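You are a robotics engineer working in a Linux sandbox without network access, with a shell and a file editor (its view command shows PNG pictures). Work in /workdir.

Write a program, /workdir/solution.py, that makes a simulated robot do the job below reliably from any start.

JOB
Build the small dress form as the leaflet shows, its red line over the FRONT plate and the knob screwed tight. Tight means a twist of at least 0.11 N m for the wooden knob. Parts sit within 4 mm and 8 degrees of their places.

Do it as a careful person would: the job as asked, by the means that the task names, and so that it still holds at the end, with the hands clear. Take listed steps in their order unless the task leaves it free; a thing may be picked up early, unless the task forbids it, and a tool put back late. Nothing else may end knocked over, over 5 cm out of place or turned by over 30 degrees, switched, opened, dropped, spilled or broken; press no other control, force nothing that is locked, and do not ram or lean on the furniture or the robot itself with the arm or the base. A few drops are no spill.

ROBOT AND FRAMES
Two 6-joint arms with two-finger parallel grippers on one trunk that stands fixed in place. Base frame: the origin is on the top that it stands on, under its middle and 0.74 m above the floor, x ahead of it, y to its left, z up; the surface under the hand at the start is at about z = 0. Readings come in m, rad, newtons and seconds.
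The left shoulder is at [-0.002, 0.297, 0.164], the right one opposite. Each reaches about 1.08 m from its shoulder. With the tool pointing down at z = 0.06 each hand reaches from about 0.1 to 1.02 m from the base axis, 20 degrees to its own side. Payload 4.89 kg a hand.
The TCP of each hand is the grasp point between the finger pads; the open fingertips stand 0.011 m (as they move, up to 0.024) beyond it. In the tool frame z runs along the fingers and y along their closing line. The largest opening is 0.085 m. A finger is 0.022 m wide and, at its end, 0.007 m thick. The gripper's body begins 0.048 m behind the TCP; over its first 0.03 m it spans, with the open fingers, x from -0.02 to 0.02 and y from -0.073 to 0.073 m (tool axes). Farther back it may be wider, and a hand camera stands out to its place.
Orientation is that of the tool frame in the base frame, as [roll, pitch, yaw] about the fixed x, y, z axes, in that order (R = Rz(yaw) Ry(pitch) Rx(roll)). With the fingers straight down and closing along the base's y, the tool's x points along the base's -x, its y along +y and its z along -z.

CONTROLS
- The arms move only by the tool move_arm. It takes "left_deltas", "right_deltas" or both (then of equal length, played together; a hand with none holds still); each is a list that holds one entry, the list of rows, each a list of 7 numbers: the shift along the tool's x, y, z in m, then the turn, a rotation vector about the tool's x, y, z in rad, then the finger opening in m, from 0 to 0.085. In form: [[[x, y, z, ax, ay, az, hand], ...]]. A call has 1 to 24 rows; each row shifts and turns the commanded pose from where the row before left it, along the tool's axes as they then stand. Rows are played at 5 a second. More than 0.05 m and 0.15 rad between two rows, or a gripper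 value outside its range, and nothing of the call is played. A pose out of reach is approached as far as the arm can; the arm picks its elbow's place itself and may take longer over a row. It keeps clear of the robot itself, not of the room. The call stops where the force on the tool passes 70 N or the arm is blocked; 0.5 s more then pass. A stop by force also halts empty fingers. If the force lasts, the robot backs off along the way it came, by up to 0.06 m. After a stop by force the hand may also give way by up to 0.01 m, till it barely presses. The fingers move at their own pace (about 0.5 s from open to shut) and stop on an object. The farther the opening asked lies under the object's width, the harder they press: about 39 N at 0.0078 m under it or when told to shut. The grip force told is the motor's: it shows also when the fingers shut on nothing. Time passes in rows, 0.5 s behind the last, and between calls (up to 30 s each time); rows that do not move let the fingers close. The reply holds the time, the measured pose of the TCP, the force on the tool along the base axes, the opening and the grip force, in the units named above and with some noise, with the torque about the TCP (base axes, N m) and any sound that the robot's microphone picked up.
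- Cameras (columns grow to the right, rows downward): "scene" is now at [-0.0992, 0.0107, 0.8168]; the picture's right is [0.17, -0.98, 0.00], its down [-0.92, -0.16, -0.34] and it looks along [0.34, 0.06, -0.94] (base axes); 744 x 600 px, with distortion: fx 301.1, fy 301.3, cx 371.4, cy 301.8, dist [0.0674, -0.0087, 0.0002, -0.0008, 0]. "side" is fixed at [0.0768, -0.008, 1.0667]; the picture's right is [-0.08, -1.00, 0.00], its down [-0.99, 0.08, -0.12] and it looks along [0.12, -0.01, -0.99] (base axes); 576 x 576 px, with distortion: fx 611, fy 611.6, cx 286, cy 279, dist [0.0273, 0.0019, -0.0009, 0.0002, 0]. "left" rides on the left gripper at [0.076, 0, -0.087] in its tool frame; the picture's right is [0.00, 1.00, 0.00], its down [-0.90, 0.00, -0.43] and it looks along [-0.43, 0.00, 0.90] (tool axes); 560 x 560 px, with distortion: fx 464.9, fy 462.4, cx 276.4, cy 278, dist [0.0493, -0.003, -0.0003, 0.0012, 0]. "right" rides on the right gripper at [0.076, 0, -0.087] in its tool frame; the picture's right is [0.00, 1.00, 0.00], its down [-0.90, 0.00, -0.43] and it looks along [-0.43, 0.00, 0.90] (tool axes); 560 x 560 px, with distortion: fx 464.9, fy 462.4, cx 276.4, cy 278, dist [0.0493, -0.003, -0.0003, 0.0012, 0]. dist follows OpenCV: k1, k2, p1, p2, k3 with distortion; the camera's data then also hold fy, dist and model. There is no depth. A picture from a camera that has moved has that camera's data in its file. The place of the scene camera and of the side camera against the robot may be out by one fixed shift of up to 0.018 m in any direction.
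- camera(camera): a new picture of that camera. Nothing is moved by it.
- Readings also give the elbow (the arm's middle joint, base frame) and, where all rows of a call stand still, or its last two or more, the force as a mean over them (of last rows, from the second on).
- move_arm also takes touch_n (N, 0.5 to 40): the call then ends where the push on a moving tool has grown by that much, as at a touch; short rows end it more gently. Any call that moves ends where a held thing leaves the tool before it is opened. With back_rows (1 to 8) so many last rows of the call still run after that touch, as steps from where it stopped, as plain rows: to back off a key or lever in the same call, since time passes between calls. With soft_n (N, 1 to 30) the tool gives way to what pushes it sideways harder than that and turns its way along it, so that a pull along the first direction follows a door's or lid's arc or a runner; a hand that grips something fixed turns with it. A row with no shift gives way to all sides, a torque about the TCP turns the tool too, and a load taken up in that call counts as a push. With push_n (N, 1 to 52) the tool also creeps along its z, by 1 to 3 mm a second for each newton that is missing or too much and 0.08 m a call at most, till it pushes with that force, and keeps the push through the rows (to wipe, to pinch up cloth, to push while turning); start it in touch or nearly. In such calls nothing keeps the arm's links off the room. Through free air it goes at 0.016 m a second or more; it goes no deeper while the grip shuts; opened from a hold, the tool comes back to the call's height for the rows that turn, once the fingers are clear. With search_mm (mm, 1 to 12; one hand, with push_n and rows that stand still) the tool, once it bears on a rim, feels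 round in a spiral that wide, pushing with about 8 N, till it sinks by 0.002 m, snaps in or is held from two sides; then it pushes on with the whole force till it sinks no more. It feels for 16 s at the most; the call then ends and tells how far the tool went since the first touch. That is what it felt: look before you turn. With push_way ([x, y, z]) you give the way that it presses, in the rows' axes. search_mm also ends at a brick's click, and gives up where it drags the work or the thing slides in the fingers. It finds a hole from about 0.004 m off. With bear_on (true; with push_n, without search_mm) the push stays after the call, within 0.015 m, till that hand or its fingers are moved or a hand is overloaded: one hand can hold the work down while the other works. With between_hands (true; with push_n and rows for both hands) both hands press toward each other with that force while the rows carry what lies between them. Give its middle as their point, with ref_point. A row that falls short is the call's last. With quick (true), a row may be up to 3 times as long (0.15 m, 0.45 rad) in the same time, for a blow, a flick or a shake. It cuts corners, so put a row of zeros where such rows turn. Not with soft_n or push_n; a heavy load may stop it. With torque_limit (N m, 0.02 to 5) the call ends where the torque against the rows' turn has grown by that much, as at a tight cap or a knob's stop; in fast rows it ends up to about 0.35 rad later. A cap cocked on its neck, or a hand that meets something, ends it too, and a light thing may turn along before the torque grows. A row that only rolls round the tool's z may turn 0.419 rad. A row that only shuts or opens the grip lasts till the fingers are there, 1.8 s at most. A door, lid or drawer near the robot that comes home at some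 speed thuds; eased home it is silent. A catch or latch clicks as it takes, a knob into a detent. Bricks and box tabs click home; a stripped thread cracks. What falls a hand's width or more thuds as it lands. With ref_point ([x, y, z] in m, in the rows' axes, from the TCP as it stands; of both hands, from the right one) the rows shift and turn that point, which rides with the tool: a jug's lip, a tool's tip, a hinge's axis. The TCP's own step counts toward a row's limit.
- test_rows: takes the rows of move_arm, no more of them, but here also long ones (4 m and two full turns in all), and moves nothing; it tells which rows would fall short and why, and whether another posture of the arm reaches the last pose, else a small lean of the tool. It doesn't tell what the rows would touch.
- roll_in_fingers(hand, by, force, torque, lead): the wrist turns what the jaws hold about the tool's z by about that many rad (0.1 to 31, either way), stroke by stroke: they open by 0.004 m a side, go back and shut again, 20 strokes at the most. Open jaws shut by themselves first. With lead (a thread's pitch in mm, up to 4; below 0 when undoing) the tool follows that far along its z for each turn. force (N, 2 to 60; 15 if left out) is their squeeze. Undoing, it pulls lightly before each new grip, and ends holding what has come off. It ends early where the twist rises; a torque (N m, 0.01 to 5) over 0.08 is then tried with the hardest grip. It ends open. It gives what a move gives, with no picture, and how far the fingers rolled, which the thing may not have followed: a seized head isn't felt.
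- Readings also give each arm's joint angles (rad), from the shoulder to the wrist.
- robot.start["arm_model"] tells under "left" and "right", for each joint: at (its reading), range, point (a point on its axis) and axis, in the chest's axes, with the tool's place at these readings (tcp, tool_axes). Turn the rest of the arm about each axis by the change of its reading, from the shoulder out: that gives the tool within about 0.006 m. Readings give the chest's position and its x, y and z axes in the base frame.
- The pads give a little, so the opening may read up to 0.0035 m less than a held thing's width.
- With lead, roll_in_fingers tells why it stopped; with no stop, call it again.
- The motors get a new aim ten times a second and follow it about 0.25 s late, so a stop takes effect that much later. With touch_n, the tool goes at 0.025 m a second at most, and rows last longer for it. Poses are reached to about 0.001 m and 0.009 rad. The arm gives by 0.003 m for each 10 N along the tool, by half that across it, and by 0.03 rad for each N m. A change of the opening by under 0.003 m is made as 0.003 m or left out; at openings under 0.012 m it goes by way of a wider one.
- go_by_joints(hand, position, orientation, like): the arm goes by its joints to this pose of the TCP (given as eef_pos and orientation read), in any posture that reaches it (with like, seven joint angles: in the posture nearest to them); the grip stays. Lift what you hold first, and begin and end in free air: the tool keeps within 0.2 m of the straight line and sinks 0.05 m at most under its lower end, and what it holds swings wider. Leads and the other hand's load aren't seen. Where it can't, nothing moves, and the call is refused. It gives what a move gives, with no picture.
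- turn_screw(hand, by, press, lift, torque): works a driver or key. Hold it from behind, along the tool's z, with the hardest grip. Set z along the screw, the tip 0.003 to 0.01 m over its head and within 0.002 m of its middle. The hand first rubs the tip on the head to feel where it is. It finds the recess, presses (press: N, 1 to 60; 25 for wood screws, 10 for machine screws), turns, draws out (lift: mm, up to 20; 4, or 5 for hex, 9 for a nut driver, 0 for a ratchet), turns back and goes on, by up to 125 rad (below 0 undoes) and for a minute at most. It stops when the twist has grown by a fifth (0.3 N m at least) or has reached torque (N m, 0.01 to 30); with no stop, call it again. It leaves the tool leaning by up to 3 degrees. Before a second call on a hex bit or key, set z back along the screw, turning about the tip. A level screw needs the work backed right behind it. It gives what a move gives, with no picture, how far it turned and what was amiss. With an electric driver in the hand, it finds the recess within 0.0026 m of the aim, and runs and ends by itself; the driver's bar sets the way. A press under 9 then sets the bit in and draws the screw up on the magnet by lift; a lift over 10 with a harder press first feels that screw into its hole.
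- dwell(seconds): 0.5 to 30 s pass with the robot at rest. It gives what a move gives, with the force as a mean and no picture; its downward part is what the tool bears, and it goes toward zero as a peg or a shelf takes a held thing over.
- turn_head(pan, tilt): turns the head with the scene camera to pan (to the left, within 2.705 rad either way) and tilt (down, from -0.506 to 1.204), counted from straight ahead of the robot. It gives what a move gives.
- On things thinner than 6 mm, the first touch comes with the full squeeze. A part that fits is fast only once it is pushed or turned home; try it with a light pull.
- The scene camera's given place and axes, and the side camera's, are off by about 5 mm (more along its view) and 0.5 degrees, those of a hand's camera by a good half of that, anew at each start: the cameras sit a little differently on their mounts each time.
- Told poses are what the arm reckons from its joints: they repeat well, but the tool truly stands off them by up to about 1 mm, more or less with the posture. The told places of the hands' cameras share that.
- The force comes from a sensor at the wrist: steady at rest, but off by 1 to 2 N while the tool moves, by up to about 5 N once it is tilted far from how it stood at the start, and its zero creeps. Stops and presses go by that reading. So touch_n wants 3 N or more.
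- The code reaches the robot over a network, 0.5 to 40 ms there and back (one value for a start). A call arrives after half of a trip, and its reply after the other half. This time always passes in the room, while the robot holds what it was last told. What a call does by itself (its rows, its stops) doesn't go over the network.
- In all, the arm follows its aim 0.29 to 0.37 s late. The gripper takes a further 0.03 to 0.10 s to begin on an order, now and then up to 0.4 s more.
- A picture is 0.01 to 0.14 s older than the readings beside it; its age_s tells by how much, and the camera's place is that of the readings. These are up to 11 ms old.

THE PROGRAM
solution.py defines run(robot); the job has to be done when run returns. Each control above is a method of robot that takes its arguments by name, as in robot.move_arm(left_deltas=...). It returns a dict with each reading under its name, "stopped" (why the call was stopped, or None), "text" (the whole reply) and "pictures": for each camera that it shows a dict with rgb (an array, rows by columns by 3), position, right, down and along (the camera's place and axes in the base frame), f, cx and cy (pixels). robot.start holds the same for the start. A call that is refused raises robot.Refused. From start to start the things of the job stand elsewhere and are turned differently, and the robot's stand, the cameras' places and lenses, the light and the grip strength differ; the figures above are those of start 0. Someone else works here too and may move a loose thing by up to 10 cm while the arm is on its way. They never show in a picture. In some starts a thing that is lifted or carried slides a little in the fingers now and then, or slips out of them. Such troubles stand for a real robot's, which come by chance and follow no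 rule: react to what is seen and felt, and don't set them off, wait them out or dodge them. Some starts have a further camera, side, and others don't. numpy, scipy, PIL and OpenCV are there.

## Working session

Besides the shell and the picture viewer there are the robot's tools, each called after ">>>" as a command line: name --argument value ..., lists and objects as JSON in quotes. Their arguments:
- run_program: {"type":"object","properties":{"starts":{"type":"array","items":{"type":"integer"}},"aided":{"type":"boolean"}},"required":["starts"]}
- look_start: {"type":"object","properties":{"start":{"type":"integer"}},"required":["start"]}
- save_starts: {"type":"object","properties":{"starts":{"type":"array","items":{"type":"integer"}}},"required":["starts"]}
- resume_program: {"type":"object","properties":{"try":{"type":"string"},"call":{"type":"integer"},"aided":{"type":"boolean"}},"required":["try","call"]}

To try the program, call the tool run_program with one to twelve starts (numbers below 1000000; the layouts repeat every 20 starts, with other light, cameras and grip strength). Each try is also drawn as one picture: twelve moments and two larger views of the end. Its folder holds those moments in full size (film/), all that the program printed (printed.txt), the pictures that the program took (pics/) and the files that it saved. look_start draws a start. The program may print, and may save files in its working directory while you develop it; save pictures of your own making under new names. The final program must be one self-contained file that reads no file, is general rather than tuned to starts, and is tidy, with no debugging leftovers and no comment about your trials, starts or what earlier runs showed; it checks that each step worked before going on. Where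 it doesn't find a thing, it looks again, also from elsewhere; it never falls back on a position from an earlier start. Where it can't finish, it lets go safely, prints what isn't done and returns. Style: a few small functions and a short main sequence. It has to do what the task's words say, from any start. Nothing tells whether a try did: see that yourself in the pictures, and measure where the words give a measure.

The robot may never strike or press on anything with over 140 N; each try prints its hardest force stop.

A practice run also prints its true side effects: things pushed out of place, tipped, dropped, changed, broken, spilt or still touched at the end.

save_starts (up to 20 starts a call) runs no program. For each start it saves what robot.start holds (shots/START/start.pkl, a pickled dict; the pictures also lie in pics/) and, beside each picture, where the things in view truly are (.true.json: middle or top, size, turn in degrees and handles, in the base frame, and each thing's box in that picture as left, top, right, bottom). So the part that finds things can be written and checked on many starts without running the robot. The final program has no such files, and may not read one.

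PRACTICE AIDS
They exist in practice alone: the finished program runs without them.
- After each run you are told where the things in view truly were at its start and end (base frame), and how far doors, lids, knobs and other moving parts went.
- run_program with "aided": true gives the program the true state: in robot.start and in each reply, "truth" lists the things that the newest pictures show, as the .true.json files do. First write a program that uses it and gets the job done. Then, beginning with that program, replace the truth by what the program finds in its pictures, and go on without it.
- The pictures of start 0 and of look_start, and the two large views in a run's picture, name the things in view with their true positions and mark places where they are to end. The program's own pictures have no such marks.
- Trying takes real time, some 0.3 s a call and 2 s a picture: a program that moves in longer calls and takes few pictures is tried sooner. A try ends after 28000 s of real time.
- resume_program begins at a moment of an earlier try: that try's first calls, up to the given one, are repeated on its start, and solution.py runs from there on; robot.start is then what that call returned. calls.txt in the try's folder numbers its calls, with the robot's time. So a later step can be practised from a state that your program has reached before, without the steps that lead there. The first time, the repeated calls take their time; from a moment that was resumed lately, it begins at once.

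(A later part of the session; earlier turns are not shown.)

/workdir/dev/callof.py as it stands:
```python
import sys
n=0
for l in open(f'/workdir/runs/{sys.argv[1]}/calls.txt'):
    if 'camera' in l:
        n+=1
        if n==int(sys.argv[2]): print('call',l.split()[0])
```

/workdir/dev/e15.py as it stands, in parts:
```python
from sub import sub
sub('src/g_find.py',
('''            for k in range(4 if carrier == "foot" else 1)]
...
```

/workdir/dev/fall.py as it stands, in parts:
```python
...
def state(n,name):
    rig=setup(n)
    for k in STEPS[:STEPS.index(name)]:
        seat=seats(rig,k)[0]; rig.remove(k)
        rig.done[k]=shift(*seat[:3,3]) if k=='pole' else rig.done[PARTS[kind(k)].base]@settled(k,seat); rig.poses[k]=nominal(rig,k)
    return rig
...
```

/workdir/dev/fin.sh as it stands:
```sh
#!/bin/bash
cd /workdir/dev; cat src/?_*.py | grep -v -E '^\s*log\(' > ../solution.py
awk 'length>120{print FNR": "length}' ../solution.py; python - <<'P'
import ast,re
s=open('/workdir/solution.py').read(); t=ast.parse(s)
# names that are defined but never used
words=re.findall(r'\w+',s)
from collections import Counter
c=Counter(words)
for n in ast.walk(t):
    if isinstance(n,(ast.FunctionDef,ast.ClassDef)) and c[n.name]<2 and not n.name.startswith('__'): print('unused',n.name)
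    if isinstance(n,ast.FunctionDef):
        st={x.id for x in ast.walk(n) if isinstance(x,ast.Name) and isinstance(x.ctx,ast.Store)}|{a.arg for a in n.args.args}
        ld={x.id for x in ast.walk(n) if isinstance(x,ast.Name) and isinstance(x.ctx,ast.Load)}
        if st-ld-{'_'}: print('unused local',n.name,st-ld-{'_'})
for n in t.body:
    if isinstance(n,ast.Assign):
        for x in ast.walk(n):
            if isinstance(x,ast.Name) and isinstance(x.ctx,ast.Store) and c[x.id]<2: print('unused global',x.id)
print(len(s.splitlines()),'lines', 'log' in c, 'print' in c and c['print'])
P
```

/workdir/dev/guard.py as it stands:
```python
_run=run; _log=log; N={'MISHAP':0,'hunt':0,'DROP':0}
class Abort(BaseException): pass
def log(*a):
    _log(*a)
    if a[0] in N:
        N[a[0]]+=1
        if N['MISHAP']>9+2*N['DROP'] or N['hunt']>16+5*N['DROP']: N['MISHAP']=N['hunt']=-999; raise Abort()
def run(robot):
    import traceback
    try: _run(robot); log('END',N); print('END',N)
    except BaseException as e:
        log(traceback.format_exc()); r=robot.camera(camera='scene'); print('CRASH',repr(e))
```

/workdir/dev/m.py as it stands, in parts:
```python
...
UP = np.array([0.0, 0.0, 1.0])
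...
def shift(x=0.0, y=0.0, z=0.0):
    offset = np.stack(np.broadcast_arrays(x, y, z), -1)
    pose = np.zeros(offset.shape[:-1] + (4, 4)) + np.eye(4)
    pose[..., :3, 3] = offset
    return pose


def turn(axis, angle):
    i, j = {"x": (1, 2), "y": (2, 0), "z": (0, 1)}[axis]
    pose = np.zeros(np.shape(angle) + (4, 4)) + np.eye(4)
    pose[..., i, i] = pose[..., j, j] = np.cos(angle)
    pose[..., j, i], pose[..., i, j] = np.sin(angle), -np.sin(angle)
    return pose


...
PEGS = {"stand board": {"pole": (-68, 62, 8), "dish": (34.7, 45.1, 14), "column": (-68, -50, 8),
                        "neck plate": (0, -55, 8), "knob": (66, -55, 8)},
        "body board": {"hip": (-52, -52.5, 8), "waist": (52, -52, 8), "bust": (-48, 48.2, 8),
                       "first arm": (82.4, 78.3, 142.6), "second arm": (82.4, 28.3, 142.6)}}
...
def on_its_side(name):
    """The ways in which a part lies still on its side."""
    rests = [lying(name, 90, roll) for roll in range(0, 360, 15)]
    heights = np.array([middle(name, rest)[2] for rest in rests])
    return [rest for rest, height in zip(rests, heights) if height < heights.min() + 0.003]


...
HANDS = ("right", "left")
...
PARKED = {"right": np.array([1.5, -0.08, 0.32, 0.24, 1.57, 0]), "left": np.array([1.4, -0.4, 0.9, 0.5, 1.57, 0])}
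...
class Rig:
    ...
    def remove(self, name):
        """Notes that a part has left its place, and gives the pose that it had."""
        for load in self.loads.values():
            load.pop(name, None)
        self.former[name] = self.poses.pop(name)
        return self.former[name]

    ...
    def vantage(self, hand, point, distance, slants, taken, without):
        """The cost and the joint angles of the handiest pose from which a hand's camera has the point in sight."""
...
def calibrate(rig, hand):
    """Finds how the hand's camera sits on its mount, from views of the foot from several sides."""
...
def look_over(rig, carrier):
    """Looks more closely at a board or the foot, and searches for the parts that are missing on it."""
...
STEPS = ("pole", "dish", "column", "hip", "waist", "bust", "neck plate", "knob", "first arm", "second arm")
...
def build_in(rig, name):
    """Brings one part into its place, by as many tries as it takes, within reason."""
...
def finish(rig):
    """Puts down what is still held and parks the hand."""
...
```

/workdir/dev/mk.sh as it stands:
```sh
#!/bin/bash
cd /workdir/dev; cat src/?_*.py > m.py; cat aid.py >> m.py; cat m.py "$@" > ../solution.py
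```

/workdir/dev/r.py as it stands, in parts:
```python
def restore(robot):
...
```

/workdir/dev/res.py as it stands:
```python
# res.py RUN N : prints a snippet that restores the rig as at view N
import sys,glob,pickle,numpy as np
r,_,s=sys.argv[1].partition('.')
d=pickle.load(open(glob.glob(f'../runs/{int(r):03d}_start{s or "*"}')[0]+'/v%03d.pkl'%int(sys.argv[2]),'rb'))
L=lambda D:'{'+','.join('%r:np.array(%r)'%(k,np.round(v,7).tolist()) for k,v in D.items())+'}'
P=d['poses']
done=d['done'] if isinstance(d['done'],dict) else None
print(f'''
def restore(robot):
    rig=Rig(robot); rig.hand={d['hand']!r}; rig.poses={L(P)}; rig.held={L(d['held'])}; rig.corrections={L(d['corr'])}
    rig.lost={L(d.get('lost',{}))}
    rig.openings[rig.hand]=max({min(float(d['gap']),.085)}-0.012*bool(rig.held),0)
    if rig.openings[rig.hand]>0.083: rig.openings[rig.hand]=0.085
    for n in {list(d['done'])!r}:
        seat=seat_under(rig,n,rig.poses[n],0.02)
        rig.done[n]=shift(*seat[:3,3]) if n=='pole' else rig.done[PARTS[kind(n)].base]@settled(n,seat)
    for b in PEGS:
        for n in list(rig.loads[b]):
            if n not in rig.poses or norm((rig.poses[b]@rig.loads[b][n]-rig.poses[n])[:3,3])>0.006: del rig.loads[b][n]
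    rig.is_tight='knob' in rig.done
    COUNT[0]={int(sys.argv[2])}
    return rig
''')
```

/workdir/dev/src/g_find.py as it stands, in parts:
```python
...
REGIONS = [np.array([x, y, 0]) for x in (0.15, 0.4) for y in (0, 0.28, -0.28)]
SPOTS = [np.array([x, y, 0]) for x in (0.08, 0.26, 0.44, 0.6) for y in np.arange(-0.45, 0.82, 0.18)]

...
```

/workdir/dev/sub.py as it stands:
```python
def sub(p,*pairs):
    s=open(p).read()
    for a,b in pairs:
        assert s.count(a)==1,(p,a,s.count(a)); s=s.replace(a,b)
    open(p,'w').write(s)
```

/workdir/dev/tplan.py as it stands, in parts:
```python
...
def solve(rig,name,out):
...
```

View /workdir/runs/047_start283/film.png

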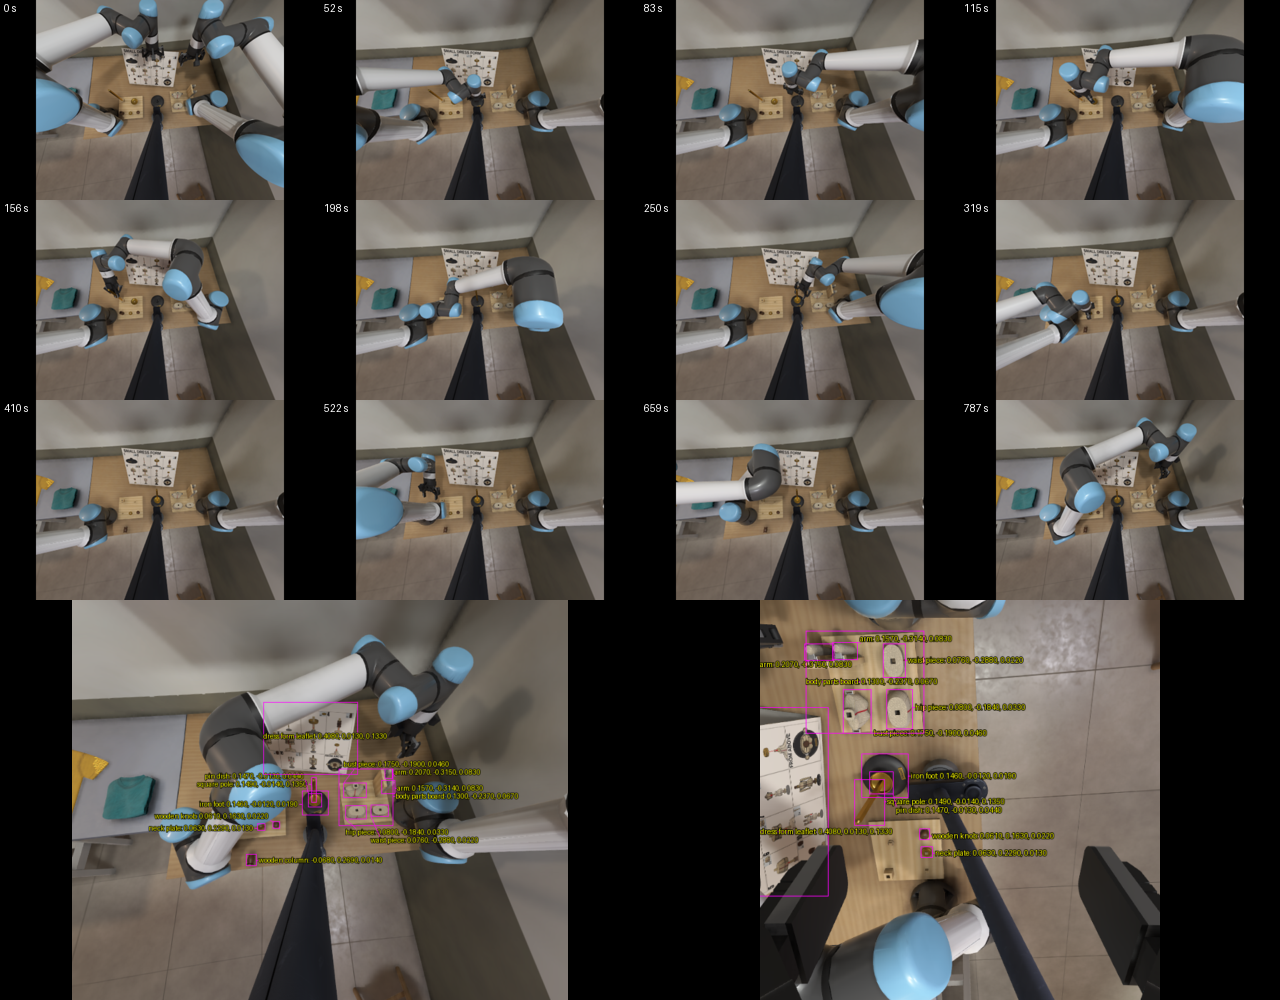

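```bash
cd /workdir/dev; python - <<'P'
from sub import sub
sub('src/g_find.py',('for x in (0.08, 0.26, 0.44, 0.6)','for x in (-0.06, 0.1, 0.26, 0.44, 0.6)'))
P
./mk.sh guard.py; cat > t62.py <<'E'
from fall import *
rig=state(3,'column'); rig.now={**rig.now,**{f'{h}_joint angles':np.insert(PARKED[h],2,0) for h in HANDS}}
for s in SPOTS:
    if s[0]<0.11: print(s,[[round(float(rig.vantage(h,s+.03*UP,d,(14,0,-15,28),[],rig.poses)[0]),1) for h in HANDS] for d in (.3,.36,.44)])
for name in ('column','knob','waist','first arm'):
  for x,y in ((-.068,.269),(-.07,.15),(-.07,-.2),(-.06,-.3)):
    rig=state(3,name); rig.remove(name); rig.poses[name]=shift(x,y)@turn('z',1.4)@on_its_side(name)[0]; out=[]; t=time.time()
    solve(rig,name,out); print(name,x,y,'|'.join(out),'%.0f'%(time.time()-t),flush=True)
E
python t62.py; grep -n -B2 -A8 "MISHAP" ../runs/047_start283/log.txt | cut -c1-100
```

```text
[-0.06 -0.45  0.  ] [[inf, inf], [inf, inf], [-1.8, 1.4]]
[-0.06 -0.27  0.  ] [[-2.4, -0.7], [-2.3, -1.0], [-2.3, -1.2]]
[-0.06 -0.09  0.  ] [[-1.9, -0.8], [-2.1, -0.9], [-2.6, -0.9]]
[-0.06  0.09  0.  ] [[-3.5, -0.2], [-3.7, -0.4], [-3.6, -0.9]]
[-0.06  0.27  0.  ] [[-3.8, -0.6], [-4.0, -0.8], [-3.2, -1.0]]
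[-0.06  0.45  0.  ] [[inf, 0.2], [inf, -0.3], [-2.3, -0.6]]
[-0.06  0.63  0.  ] [[inf, 1.8], [inf, 0.3], [inf, 0.0]]
[-0.06  0.81  0.  ] [[inf, 1.4], [inf, 1.5], [inf, 1.5]]
[ 0.1  -0.45  0.  ] [[inf, inf], [-1.8, 0.1], [-2.2, -0.5]]
[ 0.1  -0.27  0.  ] [[-2.3, -1.1], [-2.8, -1.2], [-3.0, -1.2]]
[ 0.1  -0.09  0.  ] [[-2.3, -0.9], [-3.1, -1.0], [-3.3, -1.3]]
[0.1  0.09 0.  ] [[-3.7, -0.8], [-3.8, -1.0], [-3.9, -1.1]]
[0.1  0.27 0.  ] [[-3.8, -0.2], [-3.9, -0.6], [-4.1, -0.6]]
[0.1  0.45 0.  ] [[inf, inf], [-2.9, 0.5], [-3.4, 0.2]]
[0.1  0.63 0.  ] [[inf, 1.2], [-1.2, 1.3], [-1.5, 1.2]]
[0.1  0.81 0.  ] [[inf, 1.1], [inf, 1.1], [inf, 1.1]]
column -0.068 0.269 colu r350/-30* >0.37,0.30|colu r16/-37 9
column -0.07 0.15 colu l350/-45* >0.28,0.33|colu l235/-37 8
column -0.07 -0.2 colu l350/-45* >0.41,0.40|colu l153/-37 6
column -0.06 -0.3 colu r350/-135* >0.26,0.12L|colu l268/-30* >0.31,0.24|colu l262/-37 16
knob -0.068 0.269 knob l350/-90* >0.32,0.32L|knob l108/60* >0.33,0.38|knob l298/0 22
knob -0.07 0.15 knob l350/-45* >0.41,0.40|knob l40/0 6
knob -0.07 -0.2 knob l350/-45* >0.41,0.40|knob l40/0 6
knob -0.06 -0.3 knob r350/-135* >0.26,0.11L|knob l88/60* >0.35,0.33|knob l342/0 15
waist -0.068 0.269 wais l350/-135* >0.29,0.34L|wais l66/45* >0.41,0.33|wais l286/-36 8
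waist -0.07 0.15 wais l350/-45* >0.43,0.39|wais r5/-36 2
waist -0.07 -0.2 wais l350/-45* >0.43,0.39|wais r5/-36 3
waist -0.06 -0.3 wais l260/180* >0.29,0.27L|wais l85/-30* >0.33,0.37|wais l234/-36 6
first arm -0.068 0.269 firs l350/-120* >0.22,0.39L|firs r189/-75* 31
first arm -0.07 0.15 firs r350/-90* >0.22,0.39L|firs r189/-75* 24
first arm -0.07 -0.2 firs r170/105* >0.44,0.36L|firs l185/75* 25
first arm -0.06 -0.3 firs r350/-135* >0.43,0.34L|firs l18/-75* 25
139-peep [106 148 144 121  89  40  45  93 126 176 172 133  74   0   0  82 140] [1 1 1 1 1 1 1 1 1 1 
140-travel left [ 0.659 -0.108  1.674  1.205  1.033 -2.215] [0.013 0.036] 2
141:MISHAP it slipped out of the fingers
142-travel left [ 1.116 -0.672  2.347  1.65   1.608  2.164] [0.036 0.036] 2
143-snap 38 301.300
144-travel left [ 0.811 -0.797  2.326  1.336  1.617 -0.231] [0.036 0.036] 2
145-snap 39 306.500
146-hunt column [0.074 0.221 0.   ] [(0.54, [58.0, 220.0, 31.0]), (0.47, [180.0, 293.0, 31.0]), (0.4
147-travel left [ 0.943 -0.629  2.603  1.794  1.657 -0.445] [0.036 0.016] 2
148-snap 40 318.700
149-travel left [ 1.307 -0.82   2.737  1.995  1.85   1.297] [0.016 0.018] 3
--
332-    ~~~^^^^^^^^^^^^^^^^^^^^^^^^^^^^^^^^^^^^^^^^^^^^^^^^^^^^^^^^^^^^^^^^^^^^^^^^^^^^^^^^^^^^^^^^^
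333-  File "solution.py", line 1712, in log
334:    if N['MISHAP']>9+2*N['DROP'] or N['hunt']>16+5*N['DROP']: N['MISHAP']=N['hunt']=-999; raise 
335-                                                                                          ^^^^^^
336-<run_path>.Abort
337-
```

```bash
cd /workdir/dev; python - <<'P'
from sub import sub
sub('src/g_find.py',('np.arange(-0.45, 0.82, 0.18)','np.arange(-0.49, 0.8, 0.18)'))
P
python callof.py 047_start283 38; python res.py 47.283 38 > r.py; cat > cont5.py <<'E'
def run(robot):
    rig=restore(robot)
    for n in [*rig.held,*rig.lost]: rig.former[n]=shift(9,9,9)
    for name in [n for n in STEPS if n not in rig.done][:1]:
        log("=====", name, rig.now["time"]); build_in(rig,name)
    finish(rig)
E
./mk.sh r.py cont5.py guard.py; head -16 ../runs/044_start263/log.txt | cut -c1-100; python callof.py 044_start263 4
```

```text
call 129
travel left [ 1.4  -0.4   0.9   0.5   1.57  0.  ] [0.016 0.036] 3
travel right [ 1.5  -0.08  0.32  0.24  1.57  0.  ] [0.016 0.036] 3
travel right [ 0.485 -0.268  1.605  0.955  1.802 -0.518] [0.036 0.036] 3
snap 1 22.500
travel right [ 1.044  0.2    1.163  1.015  1.851 -0.652] [0.036 0.036] 2
snap 2 25.300
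travel right [ 1.082  0.465  0.813  1.12   1.693 -0.653] [0.036 0.036] 2
snap 3 27.400
seek leaflet [  408.2    16.6     0.     -0.     -0.  -1759.6] [0.201 0.15  0.265 0.784]
seek stand board [  115.    231.2    -0.     -0.     -0.  -1599.9] [0.292 0.906]
seek body board [  128.   -233.6     0.     -0.     -0.  -1591.2] [0.269 0.571 0.835]
seek foot [  143.     -9.9     0.      0.      0.  -1399.2] [0.909]
travel right [ 1.032  0.004  2.282  2.263  1.532 -2.111] [0.035 0.036] 2
snap 4 57.800
travel right [1.055 0.005 2.3   2.34  1.6   0.706] [0.036 0.029] 3
snap 5 64.400
call 14
```

>>> resume_program --try "047_start283" --call 129

```text
start 283: the program ran to its end; ended at 552 s after 99 calls; force stops 0; side effects: none; picture: runs/048_start283/film.png
truly, at the start (base frame, m): iron foot middle [0.146, -0.012, 0.019], turned -80.0 degrees; square pole middle [0.182, 0.293, 0.131], turned -92.0 degrees; pin dish middle [0.162, 0.191, 0.021], turned -92.0 degrees; wooden column middle [0.07, 0.297, 0.029], turned -92.0 degrees; hip piece middle [0.08, -0.184, 0.033], turned -91.0 degrees; waist piece middle [0.076, -0.288, 0.022], turned -91.0 degrees; bust piece middle [0.175, -0.19, 0.046], turned -91.0 degrees; neck plate middle [0.063, 0.229, 0.013], turned -92.0 degrees; arm middle [0.157, -0.314, 0.083], turned -91.0 degrees; arm middle [0.207, -0.315, 0.083], turned -91.0 degrees; wooden knob middle [0.061, 0.163, 0.022], turned -92.0 degrees; dress form leaflet middle [0.408, 0.013, 0.133], turned -101.0 degrees; body parts board middle [0.13, -0.237, 0.067], turned -91.0 degrees; stand parts board middle [0.118, 0.227, 0.017], turned -92.0 degrees
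truly, at the end (base frame, m): iron foot middle [0.146, -0.012, 0.019], turned -80.0 degrees; square pole middle [0.149, -0.014, 0.135], turned -80.0 degrees; pin dish middle [0.147, -0.013, 0.044], turned -172.0 degrees; wooden column middle [0.147, -0.013, 0.063], turned 10.0 degrees; hip piece middle [0.08, -0.184, 0.033], turned -91.0 degrees; waist piece middle [0.076, -0.288, 0.022], turned -91.0 degrees; bust piece middle [0.175, -0.19, 0.046], turned -91.0 degrees; neck plate middle [0.063, 0.229, 0.013], turned -92.0 degrees; arm middle [0.157, -0.314, 0.083], turned -91.0 degrees; arm middle [0.207, -0.315, 0.083], turned -91.0 degrees; wooden knob middle [0.061, 0.163, 0.022], turned -92.0 degrees
END {'MISHAP': 0, 'hunt': 3, 'DROP': 0}
```

```bash
cd /workdir/dev; grep -v "^snap\|^travel" ../runs/048_start283/log.txt | cut -c1-200; python res.py 44.263 4 > r.py; cat > cont6.py <<'E'
def run(robot):
    rig=restore(robot)
    for hand in sorted(HANDS, key=lambda hand: hand != rig.hand): calibrate(rig, hand)
    for carrier in ("foot", *PEGS): look_over(rig, carrier)
    for name in STEPS:
        log("=====", name, rig.now["time"]); build_in(rig,name)
    finish(rig)
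E
./mk.sh r.py cont6.py guard.py
```

```text
===== column 301.300
hunt column [0.074 0.221 0.   ] [(0.55, [59.0, 220.0, 32.0]), (0.5, [187.0, 294.0, 19.0]), (0.53, [31.0, 328.0, 25.0]), (0.44, [31.0, 311.0, 19.0]), (0.64, [64.0, 232.0, 24.0])]
inspect column [   65.3   233.3    -9.4   333.3    15.9 -1608. ] 0.000 True
inspect column [   62.    231.7     8.3    95.8   731.9 -3034.3] 0.410 True
hunt column [0.1  0.23 0.  ] [(0.61, [61.0, 231.0, 21.0]), (0.48, [188.0, 294.0, 13.0]), (0.46, [58.0, 214.0, 28.0]), (0.46, [34.0, 313.0, 25.0]), (0.41, [33.0, 296.0, 29.0])]
inspect column [  58.   223.9  -10.5 -110.3  251.4 1424.6] 0.000 True
hunt column [-0.06  0.23  0.  ] [(0.88, [-68.0, 270.0, 14.0]), (0.53, [55.0, 236.0, 26.0]), (0.42, [53.0, 218.0, 26.0]), (0.44, [-49.0, 268.0, 19.0]), (0.41, [-47.0, 262.0, 27.0])]
inspect column [  -47.4   266.1    14.3  -799.1 -1385.4   576.9] 0.902 True
plan column 4 0
plan column 0 0
plan column 10 50
take column left [    9.8   -14.6    31.1 -1013.5 -1896.2  -585.2] 0.027
relocate column [ 0.148  0.109  0.681  2.411 -3.473 -0.029] 0.879 True
gap 0.028 21.7 [0.  0.8 0.6]
lifted column 0.028 0.200
lifted column 0.028 0.100
in hand column [-0.06  -0.459 -0.296  1.337 -3.533  2.306] 0.937
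in hand column [-0.078  1.312 -0.564  0.813  2.524  0.163] 0.929
stopped: stopped in row 10 (left hand): the force on the tool changed by as much as was asked; the commanded pose now lies on the row's line, as far along as the tool got
set down [ 0.345  0.017  0.881 -1.15   2.183  0.861]
inspect column [ 282.5  272.4   -0.3    1.4   -0.8 2225.8] 0.861 True
plan column 4 15
take column left [    1.8    -9.     39.9 -2047.7  1680.5   685.2] 0.028
relocate column [-0.189  0.467  0.185 -0.165 -0.037  0.373] 0.928 True
gap 0.028 22.2 [ 1.1 -0.1 -1.2]
lifted column 0.028 0.500
lifted column 0.028 0.500
in hand column [ 0.8 -0.2  0.5  4.6 -4.   1.3] 0.908
peep [109 149 144 122  90  40  49  95 127 178 174 133  72   0   0  83 141] [1 1 1 1 1 1 1 1 1 1 1 1 1 1 1 1 1]
in hand column [-0.363 -0.159 -0.185 -0.465 -0.846 -0.066] 0.878
base pole [ -1.4   0.2  -0.1 -17.9  19.5  -0.4] 0.883
in hand column [-0.087  0.254  0.41   0.193 -0.443 -0.261] 0.873
base pole [ -1.6  -0.   -0.5 -17.8  20.4  -2. ] 0.908
try (0, 0) 0.000 False 198.645 [ 1.1 -0.1 -1.3]
stopped: stopped in row 6 (left hand): the force on the tool changed by as much as was asked; the commanded pose now lies on the row's line, as far along as the tool got
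seat 1.217 [-0.5 -0.3  0.4]
relocate column [ 0.2 -0.  -0.1  0.9 -1.2 -5.8] 0.848 True
seated column [ 0.2 -0.  -0.1  0.9 -1.2 -5.8] 0 0
END {'MISHAP': 0, 'hunt': 3, 'DROP': 0}
```

>>> resume_program --try "044_start263" --call 14

```text
start 263: the program ran to its end; ended at 1042 s after 398 calls; force stops 0; side effects: none; picture: runs/049_start263/film.png
truly, at the start (base frame, m): iron foot middle [0.146, -0.012, 0.019], turned -80.0 degrees; square pole middle [0.182, 0.293, 0.131], turned -92.0 degrees; pin dish middle [0.162, 0.191, 0.021], turned -92.0 degrees; wooden column middle [0.07, 0.297, 0.029], turned -92.0 degrees; hip piece middle [0.08, -0.184, 0.033], turned -91.0 degrees; waist piece middle [0.076, -0.288, 0.022], turned -91.0 degrees; bust piece middle [0.175, -0.19, 0.046], turned -91.0 degrees; neck plate middle [0.063, 0.229, 0.013], turned -92.0 degrees; arm middle [0.157, -0.314, 0.083], turned -91.0 degrees; arm middle [0.207, -0.315, 0.083], turned -91.0 degrees; wooden knob middle [0.061, 0.163, 0.022], turned -92.0 degrees; dress form leaflet middle [0.409, 0.013, 0.133], turned -101.0 degrees; body parts board middle [0.13, -0.237, 0.067], turned -91.0 degrees; stand parts board middle [0.118, 0.227, 0.017], turned -92.0 degrees
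truly, at the end (base frame, m): iron foot middle [0.228, 0.029, 0.019], turned -82.0 degrees; square pole middle [0.229, 0.03, 0.135], turned -83.0 degrees; pin dish middle [0.228, 0.03, 0.044], turned -173.0 degrees; wooden column middle [0.229, 0.03, 0.063], turned -83.0 degrees; hip piece middle [0.23, 0.03, 0.109], turned -84.0 degrees; waist piece middle [0.229, 0.029, 0.148], turned -84.0 degrees; bust piece middle [0.226, 0.029, 0.2], turned -84.0 degrees; neck plate middle [0.229, 0.03, 0.243], turned 6.0 degrees; arm middle [0.234, -0.023, 0.159], turned -84.0 degrees; arm middle [0.224, 0.082, 0.159], turned 96.0 degrees; wooden knob middle [0.229, 0.03, 0.262], turned -139.0 degrees
END {'MISHAP': 0, 'hunt': 0, 'DROP': 0}
```

```bash
cd /workdir/dev; grep -v "^snap\|^travel" ../runs/049_start263/log.txt | cut -c1-200 | head -20; grep MISHAP ../runs/049_start263/log.txt
```

```text
calibrate right 4 [ 0.31   0.399 -1.214 -0.454  0.476  0.157] [  141.1    -9.4     0.      0.      0.  -1400.9]
follow foot [ 0.  -5.4  0.   0.   0.  -0.8] 0.212
seek foot [  226.5    30.7     0.      0.      0.  -1458.8] [0.926]
look over foot [0.76  0.677 0.662 0.668] [-0.8  1.7  0.   0.   0.  20.7]
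calibrate right 4 [-0.613 -1.127  2.934 -0.52  -1.462 -0.021] [  227.7    30.4     0.      0.      0.  -1432.1]
calibrate left 4 [-2.8 -2.   1.3 -7.6 -6.6  1.1] [  228.8    30.2     0.      0.      0.  -1437.5]
look over foot [0.973 0.879 0.86  0.86 ] [ -0.2  -0.1   0.    0.    0.  -14.4]
look over stand board [0.926] [3.098 3.92  0.    0.    0.    1.271]
relocate pole [ 0.154 -0.175  0.    -0.359 -1.457 -0.642] 0.869 True
relocate dish [ 0.471 -0.212  0.226 -0.02  -0.035 -0.173] 0.921 True
relocate column [-0.084 -0.122  0.206  0.087  0.057 -0.069] 0.918 True
relocate neck plate [ 0.028 -0.377  0.125 -0.002  0.011 -0.557] 0.910 True
relocate knob [ 0.072 -0.168  0.085  0.047 -0.061 -0.296] 0.898 True
look over body board [0.922] [ 2.337  2.21   0.     0.     0.    -3.355]
relocate hip [ 0.048  0.201  0.062  0.138 -0.026  1.099] 0.893 True
relocate waist [ 0.25  -0.964  0.109 -0.106  0.008 -1.263] 0.906 True
relocate bust [ 0.43  -0.287  0.088  0.057 -0.098  1.877] 0.905 True
relocate first arm [-0.086 -0.077  0.083  0.079  0.567  1.964] 0.884 True
relocate second arm [ 0.099 -0.051  0.047  0.606  0.178 -0.369] 0.855 True
===== pole 171.600
END {'MISHAP': 0, 'hunt': 0, 'DROP': 0}
```

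```bash
cd /workdir/dev; cp -r src src_v8; ./fin.sh; grep -n "#" ../solution.py | grep -v "# ----" | cut -c1-150; grep -n "open(\|truth\|pickle\|import" ../solution.py
```

```text
1641 lines False 2
79:    edges: np.ndarray       # both ends and the normals of the two faces that meet there
80:    sharp: np.ndarray       # edges that show even where they are no outline
81:    faces: np.ndarray       # triangles
308:BERTHS = (slice(17, 24), 0.024), (slice(32, 38), 0.01)      # extra, for the housings at both ends of the forearm
694:PLAY = {WIDE: 0.016, NARROW: 0.009}     # by margin: how much wider than a part the fingers open
703:        self.corrections = {}   # of the cameras on their mounts
704:        self.poses = {}         # of the things that stand or lie somewhere
705:        self.held = {}          # the part in the hand, with its pose in the tool frame
706:        self.lost = {}          # the last known poses of parts that are not there any more
707:        self.former = {}        # the poses from which parts have been taken
708:        self.shunned = []       # the tool poses of grips that have failed
709:        self.done = {}          # the parts that are built in, with their poses in the foot's frame
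711:        self.unseen = []        # the space that has not been looked into
712:        self.is_tight = False   # the knob
713:        self.margin = WIDE      # that the arm is to keep in gripping
714:        self.whim, self.random = 0, np.random.default_rng(0)    # after a mishap the choices are varied
875:    base: str           # what it goes onto
876:    seat: float         # its height there, in mm
877:    depth: float        # how far it slides to get there
878:    turns: int          # in how many ways it fits
879:    lowest: float       # how far down on it the fingers usually come
880:    headings: tuple     # of the tool in its frame, in degrees: the pads lie on flats
881:    tilts: tuple        # of the tool, the best first
882:    holds: tuple        # the heights at which it can be held in any other way
898:ASIDE = {-31: -7, -22: -9, 55: 8}       # by tilt: how far beside the bore the fingers hold, to clear the pole
911:            aside = ASIDE.get(tilt, 0) + 6 * hook_side      # the pads must not pinch the hook's bracket
1057:    for _ in range(3):      # each time one more stopover away from the seat
1104:    reluctance = rig.random.uniform(0.01, 0.05)     # a push is surer than a drag
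1118:FAINT, SEEN, LIKELY, SURE = 0.45, 0.55, 0.625, 0.7      # supports: from the least of a real thing to beyond chance
1168:    elif name == "column":      # its two ends are alike
1240:    if carrier == "leaflet":    # its printed lines must not be taken for its edges
1273:            for k in range(4 if carrier == "foot" and not (rig.held or rig.done) else 1)]       # which side is FRONT
1637:        for name in (*STEPS, "first arm"):      # the first arm is checked again once the second hangs
6:from dataclasses import dataclass
7:from functools import cache
9:import cv2
10:import numpy as np
11:from numpy.linalg import inv, norm
12:from scipy.spatial import cKDTree
13:from scipy.spatial.transform import Rotation
408:    def is_open(a, b):
414:        if is_open(branch[-1], node):
419:    if is_open(start, end):
429:                if j > i + 1 and is_open(way[i], way[j]):
```

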